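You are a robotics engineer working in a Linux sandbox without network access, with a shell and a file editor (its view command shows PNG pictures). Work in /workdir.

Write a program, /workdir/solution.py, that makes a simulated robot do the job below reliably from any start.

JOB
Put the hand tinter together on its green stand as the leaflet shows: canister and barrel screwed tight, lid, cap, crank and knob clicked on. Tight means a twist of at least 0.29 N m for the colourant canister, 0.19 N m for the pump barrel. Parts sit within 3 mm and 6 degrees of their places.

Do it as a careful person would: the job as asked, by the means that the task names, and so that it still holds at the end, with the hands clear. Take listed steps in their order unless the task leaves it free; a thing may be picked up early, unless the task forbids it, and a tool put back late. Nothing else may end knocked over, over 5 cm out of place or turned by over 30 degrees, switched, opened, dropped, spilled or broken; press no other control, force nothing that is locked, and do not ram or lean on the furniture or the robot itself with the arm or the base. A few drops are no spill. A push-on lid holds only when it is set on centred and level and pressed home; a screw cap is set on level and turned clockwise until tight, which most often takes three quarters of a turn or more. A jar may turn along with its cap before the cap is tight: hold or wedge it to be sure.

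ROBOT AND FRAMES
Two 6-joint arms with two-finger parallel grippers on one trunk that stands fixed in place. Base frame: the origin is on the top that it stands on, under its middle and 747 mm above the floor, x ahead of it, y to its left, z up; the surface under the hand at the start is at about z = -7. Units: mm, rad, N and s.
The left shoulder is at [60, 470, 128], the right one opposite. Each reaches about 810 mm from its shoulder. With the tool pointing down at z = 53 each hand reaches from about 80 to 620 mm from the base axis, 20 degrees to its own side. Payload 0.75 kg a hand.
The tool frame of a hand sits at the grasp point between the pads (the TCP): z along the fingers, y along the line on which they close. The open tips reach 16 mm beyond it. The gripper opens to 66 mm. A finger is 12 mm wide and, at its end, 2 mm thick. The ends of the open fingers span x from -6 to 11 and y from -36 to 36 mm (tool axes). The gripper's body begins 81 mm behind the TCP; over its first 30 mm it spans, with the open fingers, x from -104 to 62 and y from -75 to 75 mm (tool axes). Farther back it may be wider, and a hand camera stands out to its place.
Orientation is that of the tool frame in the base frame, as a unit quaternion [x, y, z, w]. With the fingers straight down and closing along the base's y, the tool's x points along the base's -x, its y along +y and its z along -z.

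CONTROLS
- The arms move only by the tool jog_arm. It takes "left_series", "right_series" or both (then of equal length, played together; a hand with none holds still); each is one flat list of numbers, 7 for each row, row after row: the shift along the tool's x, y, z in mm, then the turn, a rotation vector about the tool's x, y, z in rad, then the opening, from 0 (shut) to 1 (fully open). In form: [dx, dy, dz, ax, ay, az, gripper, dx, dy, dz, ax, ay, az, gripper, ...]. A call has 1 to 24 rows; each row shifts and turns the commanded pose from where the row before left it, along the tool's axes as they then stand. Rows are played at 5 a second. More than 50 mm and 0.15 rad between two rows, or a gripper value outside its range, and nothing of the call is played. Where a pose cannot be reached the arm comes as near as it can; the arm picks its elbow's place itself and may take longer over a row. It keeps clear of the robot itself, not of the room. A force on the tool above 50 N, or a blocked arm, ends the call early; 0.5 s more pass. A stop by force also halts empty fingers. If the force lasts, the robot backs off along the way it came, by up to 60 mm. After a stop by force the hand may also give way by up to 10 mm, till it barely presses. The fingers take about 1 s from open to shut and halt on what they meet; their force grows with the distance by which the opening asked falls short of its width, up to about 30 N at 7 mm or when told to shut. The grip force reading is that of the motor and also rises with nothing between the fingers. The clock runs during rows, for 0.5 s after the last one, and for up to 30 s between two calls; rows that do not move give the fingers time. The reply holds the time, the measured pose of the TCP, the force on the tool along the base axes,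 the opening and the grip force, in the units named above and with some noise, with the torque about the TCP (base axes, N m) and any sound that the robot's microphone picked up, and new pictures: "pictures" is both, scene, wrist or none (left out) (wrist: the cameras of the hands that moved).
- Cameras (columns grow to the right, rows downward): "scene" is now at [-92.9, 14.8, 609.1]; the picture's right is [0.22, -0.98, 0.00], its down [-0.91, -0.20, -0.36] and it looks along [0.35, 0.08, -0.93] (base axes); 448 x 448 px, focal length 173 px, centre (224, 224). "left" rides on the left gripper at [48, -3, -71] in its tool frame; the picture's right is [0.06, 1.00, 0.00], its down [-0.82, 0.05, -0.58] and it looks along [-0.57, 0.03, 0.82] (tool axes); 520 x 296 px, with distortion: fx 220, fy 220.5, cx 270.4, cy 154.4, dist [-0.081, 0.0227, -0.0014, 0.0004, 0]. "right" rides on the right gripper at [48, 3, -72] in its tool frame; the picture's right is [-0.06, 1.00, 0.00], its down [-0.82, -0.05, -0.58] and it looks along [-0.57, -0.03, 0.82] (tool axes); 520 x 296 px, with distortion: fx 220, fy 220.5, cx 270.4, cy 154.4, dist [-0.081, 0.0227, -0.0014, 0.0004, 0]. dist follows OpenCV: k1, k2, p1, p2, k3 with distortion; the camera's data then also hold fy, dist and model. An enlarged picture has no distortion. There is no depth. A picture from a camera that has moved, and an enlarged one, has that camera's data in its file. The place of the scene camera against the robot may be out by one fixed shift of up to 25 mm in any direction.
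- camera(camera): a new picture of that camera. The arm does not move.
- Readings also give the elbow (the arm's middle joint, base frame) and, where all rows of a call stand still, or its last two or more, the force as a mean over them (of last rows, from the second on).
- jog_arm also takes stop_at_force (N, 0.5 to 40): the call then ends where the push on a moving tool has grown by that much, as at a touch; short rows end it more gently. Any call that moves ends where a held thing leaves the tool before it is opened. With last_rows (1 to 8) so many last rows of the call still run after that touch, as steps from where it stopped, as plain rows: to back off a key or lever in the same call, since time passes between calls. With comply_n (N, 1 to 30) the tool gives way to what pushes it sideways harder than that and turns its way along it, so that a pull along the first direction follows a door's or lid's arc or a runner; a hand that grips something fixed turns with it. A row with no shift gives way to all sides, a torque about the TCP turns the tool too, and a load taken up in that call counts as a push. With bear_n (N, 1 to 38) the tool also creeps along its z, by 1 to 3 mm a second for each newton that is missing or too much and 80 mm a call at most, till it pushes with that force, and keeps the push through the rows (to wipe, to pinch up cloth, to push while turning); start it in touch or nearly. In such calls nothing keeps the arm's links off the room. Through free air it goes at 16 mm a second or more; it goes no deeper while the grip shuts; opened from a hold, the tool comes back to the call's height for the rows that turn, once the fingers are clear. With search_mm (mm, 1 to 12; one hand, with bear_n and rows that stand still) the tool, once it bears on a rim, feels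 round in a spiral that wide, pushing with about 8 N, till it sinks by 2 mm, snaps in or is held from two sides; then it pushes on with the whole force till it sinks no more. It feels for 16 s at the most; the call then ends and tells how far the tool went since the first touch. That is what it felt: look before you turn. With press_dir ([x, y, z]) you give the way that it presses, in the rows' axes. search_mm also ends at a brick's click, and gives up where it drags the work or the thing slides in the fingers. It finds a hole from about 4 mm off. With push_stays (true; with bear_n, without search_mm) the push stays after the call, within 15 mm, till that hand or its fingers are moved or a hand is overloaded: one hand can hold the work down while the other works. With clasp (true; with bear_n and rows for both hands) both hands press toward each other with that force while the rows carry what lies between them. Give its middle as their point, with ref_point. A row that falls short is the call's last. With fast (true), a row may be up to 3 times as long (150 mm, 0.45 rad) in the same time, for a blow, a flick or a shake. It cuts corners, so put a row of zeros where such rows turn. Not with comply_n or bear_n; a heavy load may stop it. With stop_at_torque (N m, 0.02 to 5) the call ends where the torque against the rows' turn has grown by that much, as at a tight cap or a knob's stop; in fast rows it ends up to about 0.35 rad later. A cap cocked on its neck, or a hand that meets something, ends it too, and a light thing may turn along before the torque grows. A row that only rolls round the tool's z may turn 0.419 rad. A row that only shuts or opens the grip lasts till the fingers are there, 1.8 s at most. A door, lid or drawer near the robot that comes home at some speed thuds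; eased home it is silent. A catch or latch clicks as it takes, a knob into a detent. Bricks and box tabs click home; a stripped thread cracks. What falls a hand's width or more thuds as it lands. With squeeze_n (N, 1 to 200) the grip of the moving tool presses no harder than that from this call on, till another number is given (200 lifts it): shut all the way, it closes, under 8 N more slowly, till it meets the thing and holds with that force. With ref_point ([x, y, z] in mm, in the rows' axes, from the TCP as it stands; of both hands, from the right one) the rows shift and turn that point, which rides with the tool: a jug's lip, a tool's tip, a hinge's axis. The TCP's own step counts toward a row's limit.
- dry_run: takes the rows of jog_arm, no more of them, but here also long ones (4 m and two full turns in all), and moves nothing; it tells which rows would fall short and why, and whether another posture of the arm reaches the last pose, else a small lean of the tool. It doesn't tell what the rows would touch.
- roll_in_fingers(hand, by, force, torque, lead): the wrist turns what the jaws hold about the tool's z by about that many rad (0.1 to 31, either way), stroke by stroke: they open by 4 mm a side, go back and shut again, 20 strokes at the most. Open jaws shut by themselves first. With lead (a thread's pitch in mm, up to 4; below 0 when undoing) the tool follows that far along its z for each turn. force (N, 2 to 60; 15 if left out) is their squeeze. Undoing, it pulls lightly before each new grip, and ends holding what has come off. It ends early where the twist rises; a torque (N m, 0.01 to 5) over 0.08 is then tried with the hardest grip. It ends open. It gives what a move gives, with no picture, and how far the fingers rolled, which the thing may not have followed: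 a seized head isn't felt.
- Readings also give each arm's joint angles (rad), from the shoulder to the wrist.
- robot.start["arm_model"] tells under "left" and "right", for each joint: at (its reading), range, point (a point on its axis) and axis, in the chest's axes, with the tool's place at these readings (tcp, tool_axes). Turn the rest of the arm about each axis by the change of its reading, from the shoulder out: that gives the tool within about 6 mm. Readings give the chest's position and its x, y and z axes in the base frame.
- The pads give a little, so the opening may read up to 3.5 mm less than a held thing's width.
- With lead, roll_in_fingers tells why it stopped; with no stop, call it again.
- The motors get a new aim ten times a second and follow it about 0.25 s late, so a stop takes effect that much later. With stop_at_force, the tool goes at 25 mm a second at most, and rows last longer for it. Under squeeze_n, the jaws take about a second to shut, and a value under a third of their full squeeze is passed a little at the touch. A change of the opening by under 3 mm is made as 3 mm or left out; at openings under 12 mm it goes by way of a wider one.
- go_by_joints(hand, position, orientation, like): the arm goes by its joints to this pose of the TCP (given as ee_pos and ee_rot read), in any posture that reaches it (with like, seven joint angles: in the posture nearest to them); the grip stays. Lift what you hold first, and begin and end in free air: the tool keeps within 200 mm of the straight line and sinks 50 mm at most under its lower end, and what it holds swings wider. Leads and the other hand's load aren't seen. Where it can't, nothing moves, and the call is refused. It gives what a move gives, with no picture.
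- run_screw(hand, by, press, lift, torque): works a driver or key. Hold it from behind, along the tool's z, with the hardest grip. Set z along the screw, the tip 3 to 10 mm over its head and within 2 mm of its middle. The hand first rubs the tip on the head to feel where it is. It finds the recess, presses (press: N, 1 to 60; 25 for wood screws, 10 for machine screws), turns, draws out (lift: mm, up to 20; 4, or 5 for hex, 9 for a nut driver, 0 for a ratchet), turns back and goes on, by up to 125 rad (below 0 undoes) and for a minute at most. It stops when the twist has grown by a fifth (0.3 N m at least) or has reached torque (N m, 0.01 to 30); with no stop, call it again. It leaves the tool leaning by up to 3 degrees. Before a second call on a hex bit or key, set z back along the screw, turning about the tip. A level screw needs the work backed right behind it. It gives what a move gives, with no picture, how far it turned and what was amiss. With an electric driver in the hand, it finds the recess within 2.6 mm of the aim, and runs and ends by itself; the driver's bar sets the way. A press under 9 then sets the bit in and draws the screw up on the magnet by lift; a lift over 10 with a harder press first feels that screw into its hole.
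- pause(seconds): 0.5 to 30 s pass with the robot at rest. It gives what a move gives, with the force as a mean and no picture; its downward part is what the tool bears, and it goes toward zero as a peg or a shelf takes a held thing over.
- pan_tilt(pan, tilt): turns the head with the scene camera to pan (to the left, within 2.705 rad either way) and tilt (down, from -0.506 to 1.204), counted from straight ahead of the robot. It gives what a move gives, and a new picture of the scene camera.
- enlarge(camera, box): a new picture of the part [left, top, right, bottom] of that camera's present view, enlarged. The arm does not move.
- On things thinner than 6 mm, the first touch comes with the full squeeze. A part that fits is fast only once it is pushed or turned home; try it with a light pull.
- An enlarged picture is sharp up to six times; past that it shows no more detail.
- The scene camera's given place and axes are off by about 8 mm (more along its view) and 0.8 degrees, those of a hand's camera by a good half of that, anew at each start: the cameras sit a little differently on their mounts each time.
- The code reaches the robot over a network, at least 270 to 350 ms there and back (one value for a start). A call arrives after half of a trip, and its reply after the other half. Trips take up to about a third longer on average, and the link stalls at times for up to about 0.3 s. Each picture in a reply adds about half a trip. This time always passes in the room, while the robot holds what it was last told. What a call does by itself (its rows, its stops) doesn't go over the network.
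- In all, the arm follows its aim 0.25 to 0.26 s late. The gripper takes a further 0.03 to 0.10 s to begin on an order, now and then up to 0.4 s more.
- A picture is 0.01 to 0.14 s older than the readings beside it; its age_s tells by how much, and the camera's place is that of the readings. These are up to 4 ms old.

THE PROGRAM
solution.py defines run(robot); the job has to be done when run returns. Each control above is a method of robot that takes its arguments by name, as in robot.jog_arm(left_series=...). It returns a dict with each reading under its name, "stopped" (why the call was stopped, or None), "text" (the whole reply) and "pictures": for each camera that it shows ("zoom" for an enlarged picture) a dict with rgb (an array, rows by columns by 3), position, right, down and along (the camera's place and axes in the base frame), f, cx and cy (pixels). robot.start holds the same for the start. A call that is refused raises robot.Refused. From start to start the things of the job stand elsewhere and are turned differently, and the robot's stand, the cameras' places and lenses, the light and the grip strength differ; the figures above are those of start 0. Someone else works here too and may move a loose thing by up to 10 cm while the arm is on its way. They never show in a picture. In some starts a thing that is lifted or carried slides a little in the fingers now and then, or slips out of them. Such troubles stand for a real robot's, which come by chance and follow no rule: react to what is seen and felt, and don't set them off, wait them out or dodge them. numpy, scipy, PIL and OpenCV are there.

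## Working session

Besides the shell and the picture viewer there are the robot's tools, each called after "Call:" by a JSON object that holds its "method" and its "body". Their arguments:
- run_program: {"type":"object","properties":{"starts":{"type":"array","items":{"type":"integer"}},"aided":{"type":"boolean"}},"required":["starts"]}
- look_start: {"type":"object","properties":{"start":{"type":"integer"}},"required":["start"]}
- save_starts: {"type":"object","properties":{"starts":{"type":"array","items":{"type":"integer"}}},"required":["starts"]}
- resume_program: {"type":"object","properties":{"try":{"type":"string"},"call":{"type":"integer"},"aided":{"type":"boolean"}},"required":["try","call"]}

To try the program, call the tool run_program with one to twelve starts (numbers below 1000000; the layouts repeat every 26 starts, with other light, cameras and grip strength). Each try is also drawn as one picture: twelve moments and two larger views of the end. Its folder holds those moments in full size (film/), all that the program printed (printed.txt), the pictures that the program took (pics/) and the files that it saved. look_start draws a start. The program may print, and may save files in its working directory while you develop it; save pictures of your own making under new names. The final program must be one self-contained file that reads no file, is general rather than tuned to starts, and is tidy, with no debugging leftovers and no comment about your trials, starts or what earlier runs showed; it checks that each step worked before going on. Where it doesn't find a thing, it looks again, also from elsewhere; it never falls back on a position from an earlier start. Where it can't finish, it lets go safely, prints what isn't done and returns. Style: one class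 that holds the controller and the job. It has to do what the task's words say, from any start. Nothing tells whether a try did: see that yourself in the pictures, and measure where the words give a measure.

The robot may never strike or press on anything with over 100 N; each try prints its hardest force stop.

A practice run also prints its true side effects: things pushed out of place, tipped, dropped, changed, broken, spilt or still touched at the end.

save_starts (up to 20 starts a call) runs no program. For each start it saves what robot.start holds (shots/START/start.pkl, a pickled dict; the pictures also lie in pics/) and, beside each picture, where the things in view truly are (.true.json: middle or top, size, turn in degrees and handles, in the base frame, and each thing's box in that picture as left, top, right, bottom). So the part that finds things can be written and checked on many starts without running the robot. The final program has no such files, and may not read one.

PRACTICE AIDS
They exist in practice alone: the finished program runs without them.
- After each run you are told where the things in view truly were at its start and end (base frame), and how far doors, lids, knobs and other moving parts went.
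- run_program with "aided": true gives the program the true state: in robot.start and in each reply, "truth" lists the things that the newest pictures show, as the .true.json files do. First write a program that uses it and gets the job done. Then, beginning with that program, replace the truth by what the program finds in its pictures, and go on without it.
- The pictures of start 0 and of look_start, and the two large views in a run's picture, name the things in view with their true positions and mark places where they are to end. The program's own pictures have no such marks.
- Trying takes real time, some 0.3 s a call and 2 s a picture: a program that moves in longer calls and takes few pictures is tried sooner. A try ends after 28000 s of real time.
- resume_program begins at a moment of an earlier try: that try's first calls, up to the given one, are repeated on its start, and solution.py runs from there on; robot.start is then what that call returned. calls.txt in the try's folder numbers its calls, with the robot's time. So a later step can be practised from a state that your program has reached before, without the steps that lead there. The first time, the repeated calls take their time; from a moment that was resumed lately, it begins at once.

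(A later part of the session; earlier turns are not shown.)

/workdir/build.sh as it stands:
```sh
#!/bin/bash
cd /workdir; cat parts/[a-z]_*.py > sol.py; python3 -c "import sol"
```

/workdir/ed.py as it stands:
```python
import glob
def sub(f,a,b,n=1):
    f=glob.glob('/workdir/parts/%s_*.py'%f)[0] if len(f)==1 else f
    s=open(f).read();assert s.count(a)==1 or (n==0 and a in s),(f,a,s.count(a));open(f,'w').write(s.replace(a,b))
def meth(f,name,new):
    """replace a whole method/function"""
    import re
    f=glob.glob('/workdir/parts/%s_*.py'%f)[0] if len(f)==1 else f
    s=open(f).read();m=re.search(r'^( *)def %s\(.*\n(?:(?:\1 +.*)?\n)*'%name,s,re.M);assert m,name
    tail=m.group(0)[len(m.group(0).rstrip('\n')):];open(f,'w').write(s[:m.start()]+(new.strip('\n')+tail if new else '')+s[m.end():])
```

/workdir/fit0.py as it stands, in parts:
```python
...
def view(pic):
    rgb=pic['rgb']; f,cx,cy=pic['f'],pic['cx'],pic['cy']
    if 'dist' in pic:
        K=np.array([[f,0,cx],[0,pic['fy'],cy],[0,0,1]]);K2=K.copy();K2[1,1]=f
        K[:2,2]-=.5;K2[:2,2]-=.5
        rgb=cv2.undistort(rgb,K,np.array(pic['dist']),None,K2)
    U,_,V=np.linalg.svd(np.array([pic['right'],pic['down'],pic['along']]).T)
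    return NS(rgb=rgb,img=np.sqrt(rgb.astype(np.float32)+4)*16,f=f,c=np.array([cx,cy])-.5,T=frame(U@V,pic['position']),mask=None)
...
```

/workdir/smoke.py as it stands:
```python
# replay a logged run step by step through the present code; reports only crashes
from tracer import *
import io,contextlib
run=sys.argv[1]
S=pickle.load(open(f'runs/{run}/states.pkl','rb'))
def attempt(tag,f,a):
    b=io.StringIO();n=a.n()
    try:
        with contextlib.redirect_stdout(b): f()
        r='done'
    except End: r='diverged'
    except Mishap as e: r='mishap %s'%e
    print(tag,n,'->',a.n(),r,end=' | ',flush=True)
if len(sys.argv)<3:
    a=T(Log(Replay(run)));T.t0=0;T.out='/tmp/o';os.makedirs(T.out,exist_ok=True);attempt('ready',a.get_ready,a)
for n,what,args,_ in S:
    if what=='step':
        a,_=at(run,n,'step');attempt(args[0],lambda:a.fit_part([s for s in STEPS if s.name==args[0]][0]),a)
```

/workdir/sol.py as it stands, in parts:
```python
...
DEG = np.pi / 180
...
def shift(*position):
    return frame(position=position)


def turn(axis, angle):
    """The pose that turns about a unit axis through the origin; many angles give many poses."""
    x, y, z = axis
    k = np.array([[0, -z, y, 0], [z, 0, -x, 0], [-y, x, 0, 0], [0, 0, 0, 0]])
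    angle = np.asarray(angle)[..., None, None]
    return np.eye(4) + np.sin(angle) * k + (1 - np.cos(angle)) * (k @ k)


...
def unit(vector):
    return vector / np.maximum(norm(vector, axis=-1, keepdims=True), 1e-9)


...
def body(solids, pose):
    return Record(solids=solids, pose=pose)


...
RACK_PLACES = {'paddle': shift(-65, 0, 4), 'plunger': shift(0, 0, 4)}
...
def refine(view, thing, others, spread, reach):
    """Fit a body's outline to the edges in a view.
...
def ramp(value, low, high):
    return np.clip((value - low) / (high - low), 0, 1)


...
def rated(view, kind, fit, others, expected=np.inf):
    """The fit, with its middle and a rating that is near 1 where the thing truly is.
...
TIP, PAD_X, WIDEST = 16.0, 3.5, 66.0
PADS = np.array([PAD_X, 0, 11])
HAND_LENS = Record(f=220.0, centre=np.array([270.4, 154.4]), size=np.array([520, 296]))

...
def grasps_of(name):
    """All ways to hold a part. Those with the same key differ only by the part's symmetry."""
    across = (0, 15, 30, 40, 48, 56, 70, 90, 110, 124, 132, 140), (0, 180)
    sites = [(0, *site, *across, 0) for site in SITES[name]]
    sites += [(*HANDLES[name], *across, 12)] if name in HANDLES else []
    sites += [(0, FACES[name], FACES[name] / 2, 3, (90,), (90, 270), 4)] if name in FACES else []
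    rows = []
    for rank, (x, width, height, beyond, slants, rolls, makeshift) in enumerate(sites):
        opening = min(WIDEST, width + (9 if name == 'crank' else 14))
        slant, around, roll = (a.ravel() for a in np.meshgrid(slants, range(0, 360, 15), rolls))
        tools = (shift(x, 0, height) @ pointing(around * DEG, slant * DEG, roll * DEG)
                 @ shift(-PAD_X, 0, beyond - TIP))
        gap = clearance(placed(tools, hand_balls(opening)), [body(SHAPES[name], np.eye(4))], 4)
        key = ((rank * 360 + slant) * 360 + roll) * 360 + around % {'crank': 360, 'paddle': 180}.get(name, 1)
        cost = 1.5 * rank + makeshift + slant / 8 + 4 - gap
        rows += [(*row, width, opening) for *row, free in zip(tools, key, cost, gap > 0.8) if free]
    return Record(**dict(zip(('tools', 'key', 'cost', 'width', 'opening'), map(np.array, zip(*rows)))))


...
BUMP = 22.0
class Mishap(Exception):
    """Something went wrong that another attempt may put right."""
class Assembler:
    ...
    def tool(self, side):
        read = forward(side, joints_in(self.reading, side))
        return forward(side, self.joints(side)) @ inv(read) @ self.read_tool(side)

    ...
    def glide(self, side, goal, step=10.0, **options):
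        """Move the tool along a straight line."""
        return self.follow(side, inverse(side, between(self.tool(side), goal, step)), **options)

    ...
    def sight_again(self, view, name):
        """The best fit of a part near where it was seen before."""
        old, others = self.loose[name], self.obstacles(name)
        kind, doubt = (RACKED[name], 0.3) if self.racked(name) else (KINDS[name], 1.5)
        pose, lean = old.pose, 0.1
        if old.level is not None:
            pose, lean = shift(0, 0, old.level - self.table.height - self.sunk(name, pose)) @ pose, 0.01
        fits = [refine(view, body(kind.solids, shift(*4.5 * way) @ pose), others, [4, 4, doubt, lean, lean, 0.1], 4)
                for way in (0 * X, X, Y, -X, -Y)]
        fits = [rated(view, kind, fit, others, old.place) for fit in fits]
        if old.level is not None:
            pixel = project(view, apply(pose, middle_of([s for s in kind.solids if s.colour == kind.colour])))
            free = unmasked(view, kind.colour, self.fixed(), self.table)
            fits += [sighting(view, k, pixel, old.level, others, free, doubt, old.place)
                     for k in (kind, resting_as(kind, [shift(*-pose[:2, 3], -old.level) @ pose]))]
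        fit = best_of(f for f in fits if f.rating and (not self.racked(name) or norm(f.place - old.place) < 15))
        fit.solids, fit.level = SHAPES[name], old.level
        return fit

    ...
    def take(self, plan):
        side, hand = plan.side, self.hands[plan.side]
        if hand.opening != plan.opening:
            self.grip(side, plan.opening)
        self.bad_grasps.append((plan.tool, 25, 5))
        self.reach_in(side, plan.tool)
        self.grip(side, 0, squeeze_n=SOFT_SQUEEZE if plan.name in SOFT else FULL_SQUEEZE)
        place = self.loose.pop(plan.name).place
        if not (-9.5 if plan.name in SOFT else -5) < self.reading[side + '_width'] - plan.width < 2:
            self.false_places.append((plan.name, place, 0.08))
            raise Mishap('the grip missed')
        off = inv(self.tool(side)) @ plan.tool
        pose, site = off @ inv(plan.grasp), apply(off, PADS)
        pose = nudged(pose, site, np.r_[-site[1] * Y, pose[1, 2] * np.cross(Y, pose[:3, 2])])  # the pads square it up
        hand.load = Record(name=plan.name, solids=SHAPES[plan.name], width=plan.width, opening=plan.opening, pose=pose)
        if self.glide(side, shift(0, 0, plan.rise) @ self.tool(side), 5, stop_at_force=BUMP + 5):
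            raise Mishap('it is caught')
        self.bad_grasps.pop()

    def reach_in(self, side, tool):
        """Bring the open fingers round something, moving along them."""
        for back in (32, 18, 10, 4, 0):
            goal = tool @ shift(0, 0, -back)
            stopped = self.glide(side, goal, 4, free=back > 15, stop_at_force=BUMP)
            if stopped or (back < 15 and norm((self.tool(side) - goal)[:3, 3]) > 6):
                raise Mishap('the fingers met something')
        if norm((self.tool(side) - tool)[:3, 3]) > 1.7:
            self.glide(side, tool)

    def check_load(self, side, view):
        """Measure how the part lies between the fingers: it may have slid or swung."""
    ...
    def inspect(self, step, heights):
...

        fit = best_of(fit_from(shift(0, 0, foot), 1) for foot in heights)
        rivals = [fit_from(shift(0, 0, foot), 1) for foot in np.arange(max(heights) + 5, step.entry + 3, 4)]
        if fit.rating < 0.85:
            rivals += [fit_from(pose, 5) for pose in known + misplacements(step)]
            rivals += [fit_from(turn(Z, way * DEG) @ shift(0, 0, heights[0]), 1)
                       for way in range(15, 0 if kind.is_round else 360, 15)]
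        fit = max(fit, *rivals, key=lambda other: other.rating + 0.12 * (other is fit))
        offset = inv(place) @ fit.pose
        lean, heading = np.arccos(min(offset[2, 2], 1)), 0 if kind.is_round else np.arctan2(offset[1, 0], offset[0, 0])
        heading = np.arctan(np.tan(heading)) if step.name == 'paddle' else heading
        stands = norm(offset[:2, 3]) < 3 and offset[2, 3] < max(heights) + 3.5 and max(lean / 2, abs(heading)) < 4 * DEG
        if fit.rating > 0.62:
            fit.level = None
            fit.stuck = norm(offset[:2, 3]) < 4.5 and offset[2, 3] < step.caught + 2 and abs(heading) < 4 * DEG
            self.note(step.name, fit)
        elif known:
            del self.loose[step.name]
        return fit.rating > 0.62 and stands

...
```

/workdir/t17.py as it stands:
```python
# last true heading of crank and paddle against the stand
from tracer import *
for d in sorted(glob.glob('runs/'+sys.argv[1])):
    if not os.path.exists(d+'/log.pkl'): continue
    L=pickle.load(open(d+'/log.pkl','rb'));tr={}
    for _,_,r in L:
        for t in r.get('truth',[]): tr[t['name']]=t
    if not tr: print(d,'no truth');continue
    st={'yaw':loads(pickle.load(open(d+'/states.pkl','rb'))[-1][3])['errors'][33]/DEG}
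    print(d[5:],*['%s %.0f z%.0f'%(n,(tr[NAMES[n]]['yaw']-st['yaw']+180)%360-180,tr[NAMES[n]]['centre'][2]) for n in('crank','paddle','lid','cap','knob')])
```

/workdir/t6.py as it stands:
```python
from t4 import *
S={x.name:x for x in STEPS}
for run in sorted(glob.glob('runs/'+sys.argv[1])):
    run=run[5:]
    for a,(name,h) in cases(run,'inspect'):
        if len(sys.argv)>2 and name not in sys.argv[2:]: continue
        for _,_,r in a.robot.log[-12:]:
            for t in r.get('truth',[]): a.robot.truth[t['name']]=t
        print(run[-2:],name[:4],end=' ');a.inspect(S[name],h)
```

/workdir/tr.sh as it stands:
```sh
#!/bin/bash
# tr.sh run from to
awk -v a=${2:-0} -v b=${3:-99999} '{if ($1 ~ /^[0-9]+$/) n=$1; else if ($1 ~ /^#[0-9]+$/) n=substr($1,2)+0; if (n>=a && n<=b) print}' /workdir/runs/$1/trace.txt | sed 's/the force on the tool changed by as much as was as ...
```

View /tmp/m.jpg

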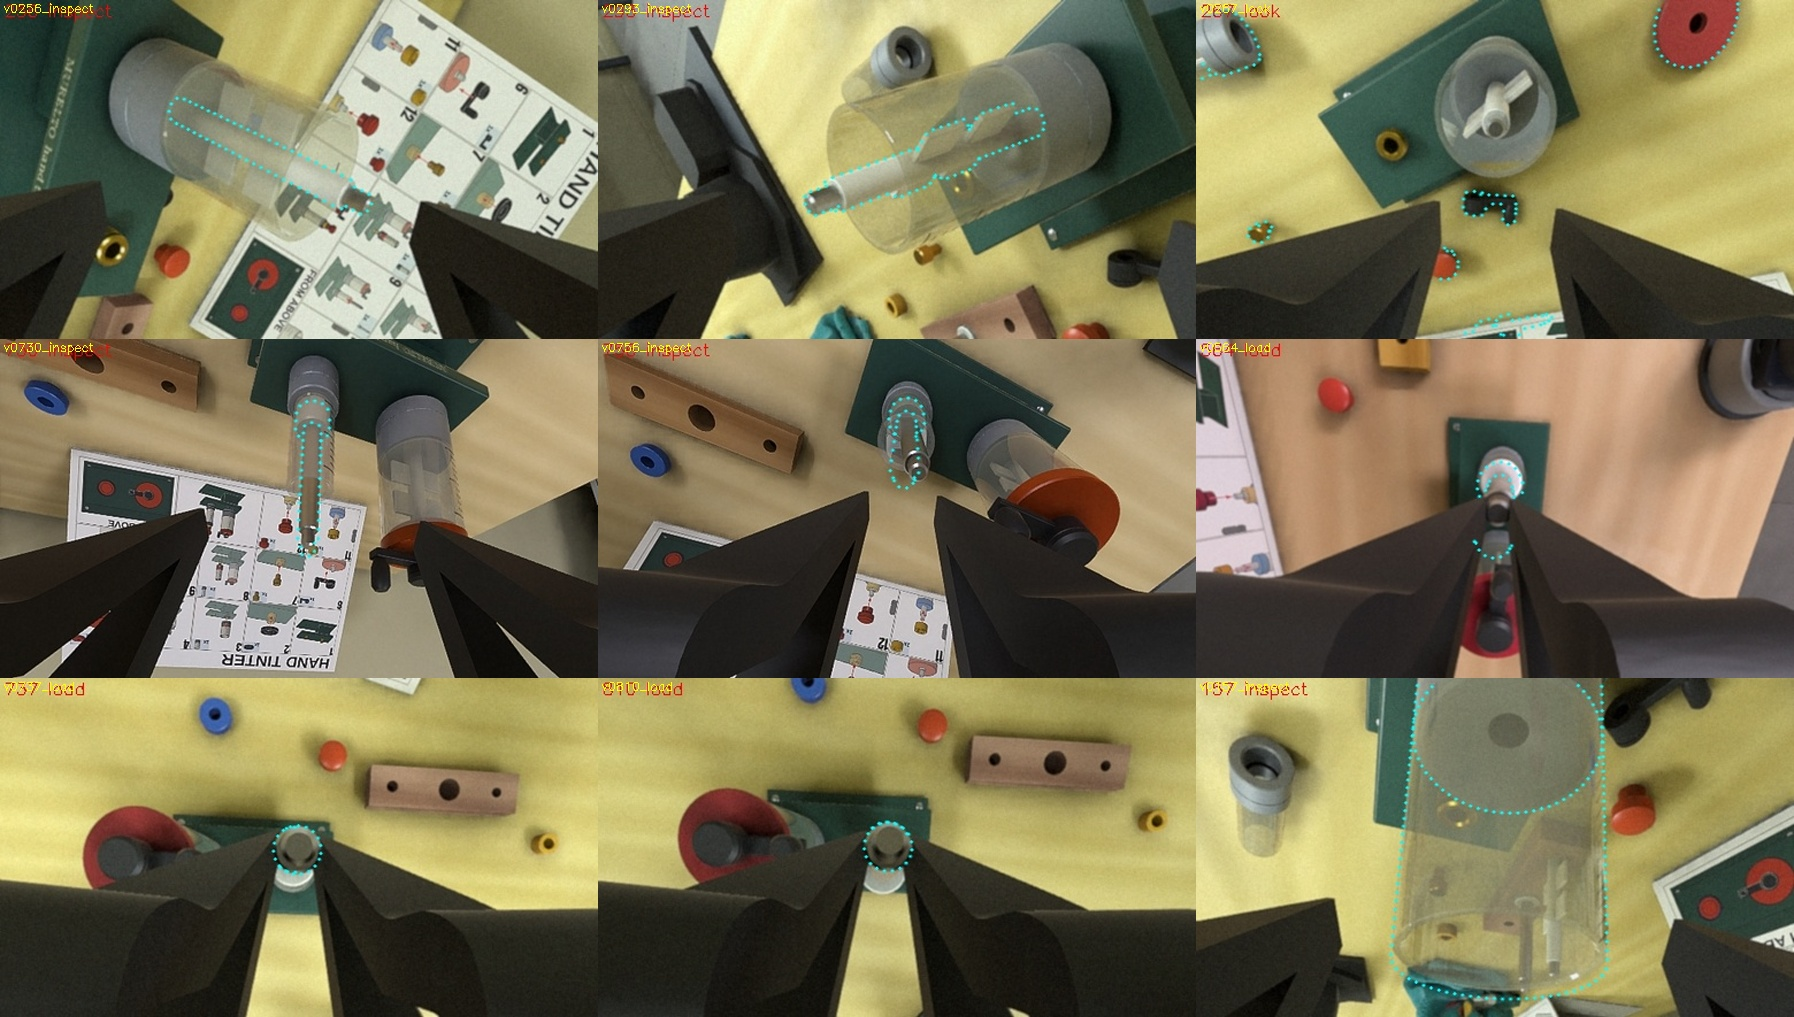

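```bash
cd /workdir && cat > /tmp/e.py <<'E'
from ed import *
sub('e',"""        cost = 1.5 * rank + makeshift + slant / 8 + 4 - gap
""","""        end_on = ramp(norm((tools @ CAMERA)[:, :2], axis=1), 32, 12) * (name in RACK_PLACES)  # a rod hides its own foot
        cost = 1.5 * rank + makeshift + slant / 8 + 4 - gap + 12 * end_on
""")
sub('e',"PADS = np.array([PAD_X, 0, 11])\n","PADS, CAMERA = np.array([PAD_X, 0, 11]), np.array([48, 0, -72, 1])\n")
sub('g',"""        fits = [refine(view, body(kind.solids, shift(*4.5 * way) @ pose), others, [4, 4, doubt, lean, lean, 0.1], 4)
                for way in (0 * X, X, Y, -X, -Y)]
        fits = [rated(view, kind, fit, others, old.place) for fit in fits]
""","""        starts = [shift(*4.5 * way) @ pose for way in (0 * X, X, Y, -X, -Y)]
        if old.level is None and not kind.is_round:
            starts.extend(pose @ turn(Z, np.arange(15, 360, 15) * DEG))
        fits = [refine(view, body(kind.solids, start), others, [4, 4, doubt, lean, lean, 0.1], 4) for start in starts]
        fits = [rated(view, kind, fit, others, old.place) for fit in fits]
""")
meth('h','reach_in','''
    def reach_in(self, side, tool):
        """Bring the open fingers round something, moving along them."""
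        for back, allowed in ((32, 25), (18, 25), (10, 6), (4, 6), (0, 1.7)):
            goal = tool @ shift(0, 0, -back)
            stopped = self.glide(side, goal, 4, free=back > 15, stop_at_force=BUMP)
            if not stopped and norm((self.tool(side) - goal)[:3, 3]) > allowed:
                stopped = self.glide(side, goal, stop_at_force=BUMP)
            if stopped or norm((self.tool(side) - goal)[:3, 3]) > max(allowed, 6):
                raise Mishap('the fingers met something')
''')
E
./py /tmp/e.py && ./build.sh; grep -h " room " runs/0{44,49,50}*/trace.txt | ./py -c "
import sys,re
R=[eval(l.split('room ')[1]) for l in sys.stdin]
print(len(R),sorted(max([r for p,r in x if p[1]>-200] or [0]) for x in R)[:15],sorted(max([r for p,r in x if p[1]<-200] or [0]) for x in R)[:15],[x for x in R if len(x)>2])"
grep -h -A12 "STEP plunger" runs/0{49,50}*/trace.txt | grep take | awk '{print $8,$10}' | sort | uniq -c;  grep -h -A12 "STEP paddle" runs/0{49,50}*/trace.txt | grep take | awk '{print $8,$10}' | sort | uniq -c; ./tr.sh 050_start60 195 260; ./tr.sh 050_start60 293 385
```

```text
108 [0.69, 0.7, 0.71, 0.78, 0.79, 0.79, 0.8, 0.8, 0.8, 0.82, 0.82, 0.83, 0.87, 0.87, 0.88] [0.42, 0.43, 0.45, 0.45, 0.45, 0.47, 0.47, 0.49, 0.51, 0.52, 0.55, 0.56, 0.56, 0.57, 0.58] [[([562.0, 171.0], 1.11), ([687.0, -527.0], 0.81), ([-231.0, 767.0], 0.43)], [([567.0, 175.0], 1.11), ([696.0, -527.0], 0.76), ([-235.0, 770.0], 0.48)], [([570.0, 180.0], 1.11), ([697.0, -522.0], 0.81), ([-229.0, 778.0], 0.45)]]
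      7 0 82
     10 15 82
      1 30 12
      6 30 82
     20 0 100
      1 0 12
      2 0 15
      5 15 100
      1 15 12
 195 t441 base s0.72 sh0.36 [-0. -0.2 -0. ]
 195 t441 inspect True r1.09 s0.67 sh1.00 [ 0.4 -0.2 0.4] [0.3 0.3 0.3] T [-1. -3.] yaw-171 tilt0 foot79
 195 t441 STEP paddle 549s
 200 t448 look paddle r1.24 moved [-0.8 -0.3 -0. ] tilt 0 sunk 4.0
 204 t452 look paddle r1.21 moved [-0.3 0.2 0. ] tilt 1 sunk 4.0
 213 t466 take left score 3.3 slant 15 site 100 w 10.5 [342.3 -37.2 106.3]
 216 t472 load r0.86 sh0.94 [0.4 0.3 0.3] [ 0. 0.1 -0.1]
 216 t472 base s0.64 sh0.69 [-0.2 -1.2 0.2]
 222 t481 settle 3 [-0.7 -0.6 -6.1] [ 0.3 -1. -6. ]
 247 t514 lower 25 [-38.9 0.8 96.5] ok F [-2.1, 2.0, 9.5]
 256 t533 base s0.63 sh0.58 [-0.7 -0.5 0.3]
 256 t533 inspect False r0.98 s0.72 sh0.81 [-0.1 0.1 -0.1] [ 0.1 0. 90.3] T [-1. -3.] yaw11 tilt0 foot96
paddle: it does not sit on its place
 257 t538 STEP paddle 644s
 260 t541 base s0.66 sh0.61 [-0.8 -0.3 -0. ]
 260 t541 inspect False r0.98 s0.70 sh0.81 [-0.2 -0.1 0.9] [-0. 0.3 90. ] T [-1. -3.] yaw11 tilt0 foot96
 293 t700 base s0.64 sh0.74 [0.3 0.5 0.8]
 293 t700 inspect False r0.88 s0.72 sh0.85 [-0.3 0.2 1.1] [ -0.6 0.1 -169.5] T [-0. -3.] yaw11 tilt0 foot96
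 298 t710 look paddle r0.89 moved [-0.6 -0.5 0.1] tilt 0 sunk 96.0
 302 t714 look paddle r0.90 moved [ 0.1 0.8 -0.1] tilt 1 sunk 95.9
 311 t729 take left score 7.4 slant 0 site 100 w 10.5 [258.6 157. 199.6]
 313 t731 load r1.11 sh0.88 [-0.7 -0.2 -0.8] [-0.4 -0.1 0.3]
 313 t731 base s0.74 sh0.72 [-0.1 -0.1 0.1]
 317 t738 settle 1 [ 0.4 0.2 -5.9] [ 0.5 -0.3 -5.9]
 345 t775 lower 28 [-39.6 0.8 96.8] ok F [0.7, -1.3, 9.2]
 349 t779 base s0.60 sh0.80 [ 0. 0.1 -0. ]
 349 t779 inspect True r1.10 s0.79 sh0.90 [-0.6 0.1 0.8] [0.4 0.7 1.9] T [-1. -3.] yaw1 tilt0 foot96
 349 t779 STEP lid 998s
 355 t788 look lid r1.18 moved [ 1.8 0.1 -0.1] tilt 0 sunk 0.5
 359 t792 look lid r1.08 moved [0. 0.2 0.5] tilt 0 sunk 1.0
 368 t806 take left score 4.9 slant 0 site 12 w 56.4 [309.1 301.5 15.6]
 371 t812 load r1.00 sh1.00 [-0.4 0.2 -0.6] [ 0.3 -0.2 -0.3]
 371 t812 base s0.74 sh0.24 [-0.1 0.1 -0.1]
 376 t820 settle 2 [-1.9 -1.5 -5.6] [ 0.7 -0.9 -5.2]
```

```bash
cd /workdir && ./py t17.py '050*' | awk '{print $1,$2,$3,$5,$6}' | tr '\n' ';'; echo; for d in runs/0{44,49,50}*; do [ -f $d/trace.txt ] && awk '/STEP paddle/{p=1} /STEP lid/{p=0} p&&/inspect/' $d/trace.txt | sed 's/  */ /g' | sed -E 's/.*inspect (True|False) (r[0-9.]*).*\[.* ([-0-9.]+) ?\] T .*(yaw[-0-9]*) .*/\1 \2 \3 \4/' | tr '\n' ',' && echo -n " ${d#runs/0??_start} | "; done
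```

```text
050_start32 crank 1 paddle -0;050_start55 crank 2 paddle -0;050_start57 crank 1 paddle -3;050_start58 crank 1 paddle -1;050_start59 crank -1 paddle 1;050_start60 crank -0 paddle 1;050_start61 crank -4 paddle -1;050_start62 crank -1 paddle 3;050_start63 crank -145 paddle -0;050_start64 crank 0 paddle 1;050_start78 crank 1 paddle -3;050_start90 crank 0 paddle 0;
 12 | True r1.14 0.3 yaw0, 26 | True r1.09 0.1 yaw-0, 27 | False r1.20 -0.2 yaw-0,False r0.61 2.4 yaw-0,True r0.89 0.7 yaw-0, 28 |  29 | True r1.13 0.2 yaw1, 30 |  33 | False r0.95 59.4 yaw1,True r0.99 0.9 yaw1, 34 | True r0.90 2.2 yaw3, 37 | True r1.11 0.1 yaw-1, 5 |  6 | True r1.02 0.2 yaw-1, 9 |  12 | True r0.76 1.4 yaw1, 29 | True r1.09 0. yaw-1, 31 | True r1.16 0.4 yaw-0, 33 | True r1.10 0.7 yaw0, 35 | True r0.98 -1.2 yaw-0, 36 |  38 | True r1.12 -0.7 yaw-1, 52 | True r1.19 -0.6 yaw-0, 53 | True r1.12 0.5 yaw-0, 54 | True r1.09 0.4 yaw1, 56 | False r1.03 1.2 yaw2,True r0.88 0.5 yaw2, 6 | True r1.08 0.1 yaw1, 32 | True r0.94 1.2 yaw1, 55 | True r1.12 -0.2 yaw-1, 57 | True r1.02 0.3 yaw1, 58 | True r1.20 0.2 yaw-0, 59 | False r0.98 90.3 yaw11,False r0.98 90. yaw11,False r0.88 -169.5 yaw11,True r1.10 1.9 yaw1, 60 | True r1.03 -0.4 yaw-0, 61 | True r0.85 1.2 yaw1, 62 |  63 | True r1.11 0.3 yaw1, 64 | True r1.02 -0.4 yaw-1, 78 | True r1.13 0.5 yaw1, 90 | 
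```

```bash
cd /workdir && for d in runs/0{44,49,50}*; do [ -f $d/trace.txt ] && awk '/STEP crank/{p=1} /STEP valve/{exit} p&&/inspect|snap| take | load /' $d/trace.txt | sed 's/  */ /g' | sed -E 's/.*inspect (T|F)[a-z]* (r[0-9.]*).*\[.* ([-0-9.]+) ?\] T .*(yaw[-0-9]*) .*/\1 \3 \4/; s/.*snap.*bear_n.: ([0-9]*).*/snap\1/; s/.*heard: snap.*/SNAP/; s/.*slant ([0-9]*) .*/s\1/; s/.*load (r[0-9.]*).*\] (\[.*\])/\1/' | tr '\n' ',' && echo " ${d#runs/0??_start}"; done; ./tr.sh 050_start61 305 350
```

```text
 12
s110,r0.94,s40,r0.94,T -0. yaw-1,snap15,T -0.9 yaw-1, 26
s40,r0.84,T 0.7 yaw-0,snap25,T 0.5 yaw-0, 27
s70,r0.98,s40,r0.94,T -0.4 yaw-1,snap15,T -0.7 yaw-1, 28
 29
s70,r0.93,T 0.3 yaw1,snap15,T -0.8 yaw-0, 30
 33
s70,r0.91,s40,r0.88,T 0.9 yaw-0,snap25,T 0.6 yaw-0, 34
s40,F 1.8 yaw151,s0,r1.11,T -0.1 yaw-1,snap25,T -1.5 yaw-2, 37
s56,r1.04,SNAP,T 1. yaw0, 5
 6
s70,r0.98,T -2.3 yaw-2,snap25,T -1.6 yaw-2, 9
 12
s70,r0.91,s40,r0.98,T -0.1 yaw-0,snap15,T -0.3 yaw-0, 29
s56,r1.04,T 1. yaw0,snap15,T 0.6 yaw0, 31
s40,s40,r0.93,T 0.6 yaw-0,snap25,T 0. yaw-0, 33
s70,r1.02,T -2.5 yaw-3,snap25,T -1.5 yaw-2, 35
s40,r0.89,SNAP,T 1.5 yaw1, 36
 38
s110,r1.06,s40,r0.99,SNAP,T 0.6 yaw0, 52
s40,r0.91,T -0. yaw-0,snap25,T -0.3 yaw-1, 53
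s70,r0.93,s40,r0.88,T -0.2 yaw-1,snap25,T -1.6 yaw-2, 54
s70,r0.82,T 0.5 yaw-0,snap15,T -1.4 yaw-0, 56
s30, 6
s90,r1.03,s40,r1.01,s0,r1.03,T 0.1 yaw1,snap25, 32
s70,r0.94,s40,s40,r0.87,T 1.7 yaw2,snap25, 55
s56,r0.59,F 8.6 yaw7,F 7.2 yaw7,F 6.9 yaw7,s0,r1.11,T -0.3 yaw-0,snap33, 57
s90,r0.93,s40,r0.97,s0,r1.07,T 0.7 yaw1,F -0.2 yaw1,snap25, 58
s40,r0.92,T 0. yaw-1,snap25, 59
s70,r0.91,s40,r0.88,SNAP, 60
s70,r0.97,T -2.2 yaw-1,snap25, 61
s40,r0.90,T 0.3 yaw0,snap25, 62
 63
s70,r1.06,s40,r1.06,s0,r1.07,T -0.3 yaw0,snap15, 64
s110,r1.00,s40,r0.73,T 1.5 yaw1,snap15, 78
s90,r1.00,s48,r0.99,s0,r1.10,T -0.4 yaw0,snap25, 90
 308 t619 look crank r0.87 moved [ 0.1 -0.7 -0.8] tilt 90 sunk -1.1
 318 t636 take left score -14.2 slant 70 site 13 w 21.1 [360.6 168.1 12.5]
 321 t643 load r0.97 sh0.78 [-0.3 0.5 -2.2] [-0.3 2.3 -0.1]
 321 t643 base s0.91 sh0.34 [-1.1 -1.4 0.5]
 326 t650 settle 2 [-0.6 -0.5 -5.7] [ 1. -0.5 -4.4]
 333 t660 lower 7 [-39.2 -0.5 198. ] ok F [1.2, 0.7, 9.3]
 337 t664 base s0.86 sh0.64 [-0.5 -0.9 1.8]
 337 t664 inspect True r0.79 s0.73 sh1.00 [0.9 0.6 1.1] [ 0.3 0.2 -2.2] T [15. 4.] yaw-1 tilt0 foot200
 345 t681 settle 2 [-0.1 -0.4 -3.2] [ 0.4 -1. -3.4]
 #348 heard: snap F [-1.8, 4.8, 29.2] Tz -0.02 w 12.1 {'bear_n': 25}
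 350 t690 STEP valve 870s
```

```bash
cd /workdir && cat > /tmp/e.py <<'E'
from ed import *
sub('h',"""        stands = norm(offset[:2, 3]) < 3 and offset[2, 3] < max(heights) + 3.5 and max(lean / 2, abs(heading)) < 4 * DEG
""","""        aligned = abs(heading) < 3 * DEG
        stands = norm(offset[:2, 3]) < 3 and offset[2, 3] < max(heights) + 3.5 and lean < 8 * DEG and aligned
""")
sub('h',"step.caught + 2 and abs(heading) < 4 * DEG","step.caught + 2 and aligned")
sub('h',"""        offset = inv(place) @ fit.pose
        lean,""","""        offset = inv(place) @ fit.pose
        ray = unit((offset - inv(place) @ view.pose)[:3, 3])  # along it, the fit is least sure
        offset[:3, 3] -= ray * np.clip(offset[:2, 3] @ ray[:2] / (ray[:2] @ ray[:2] + 0.1), -4, 4)
        lean,""")
E
./py t6.py '050*' > /tmp/before.txt 2>&1; ./py /tmp/e.py && ./build.sh;  ./py t6.py '050*' > /tmp/after.txt 2>&1; grep -c inspect /tmp/after.txt; diff <(grep inspect /tmp/before.txt) <(grep inspect /tmp/after.txt) | cut -c1-150
```

```text
155
52c52
<  467 t946   inspect False r1.05 s0.91 sh1.00 [ 2.9  2.7 -1.5] [-1.2  0.2 -0.2] T [16. -3.] yaw1 tilt0 foot200
---
>  467 t946   inspect True r1.05 s0.91 sh1.00 [ 2.9  2.7 -1.5] [-1.2  0.2 -0.2] T [16. -3.] yaw1 tilt0 foot200
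73c73
<  157 t353   inspect False r0.98 s0.59 sh0.70 [-0.9 -0.1  3.5] [-0.1  0.4 -0.6] T [-1. -3.] yaw-163 tilt0 foot85
---
>  157 t353   inspect True r0.98 s0.59 sh0.70 [-0.9 -0.1  3.5] [-0.1  0.4 -0.6] T [-1. -3.] yaw-163 tilt0 foot85
```

```bash
cd /workdir && ./py smoke.py 050_start59
```

```text
ready 0 -> 55 done | seal 55 -> 96 done | canister 96 -> 169 done | paddle 169 -> 224 done | lid 224 -> 282 done | crank 282 -> 333 done | valve 333 -> 375 done | barrel 375 -> 532 done | plunger 532 -> 572 done | cap 572 -> 617 done | collar 617 -> 731 done | knob 731 -> 795 done | 
```

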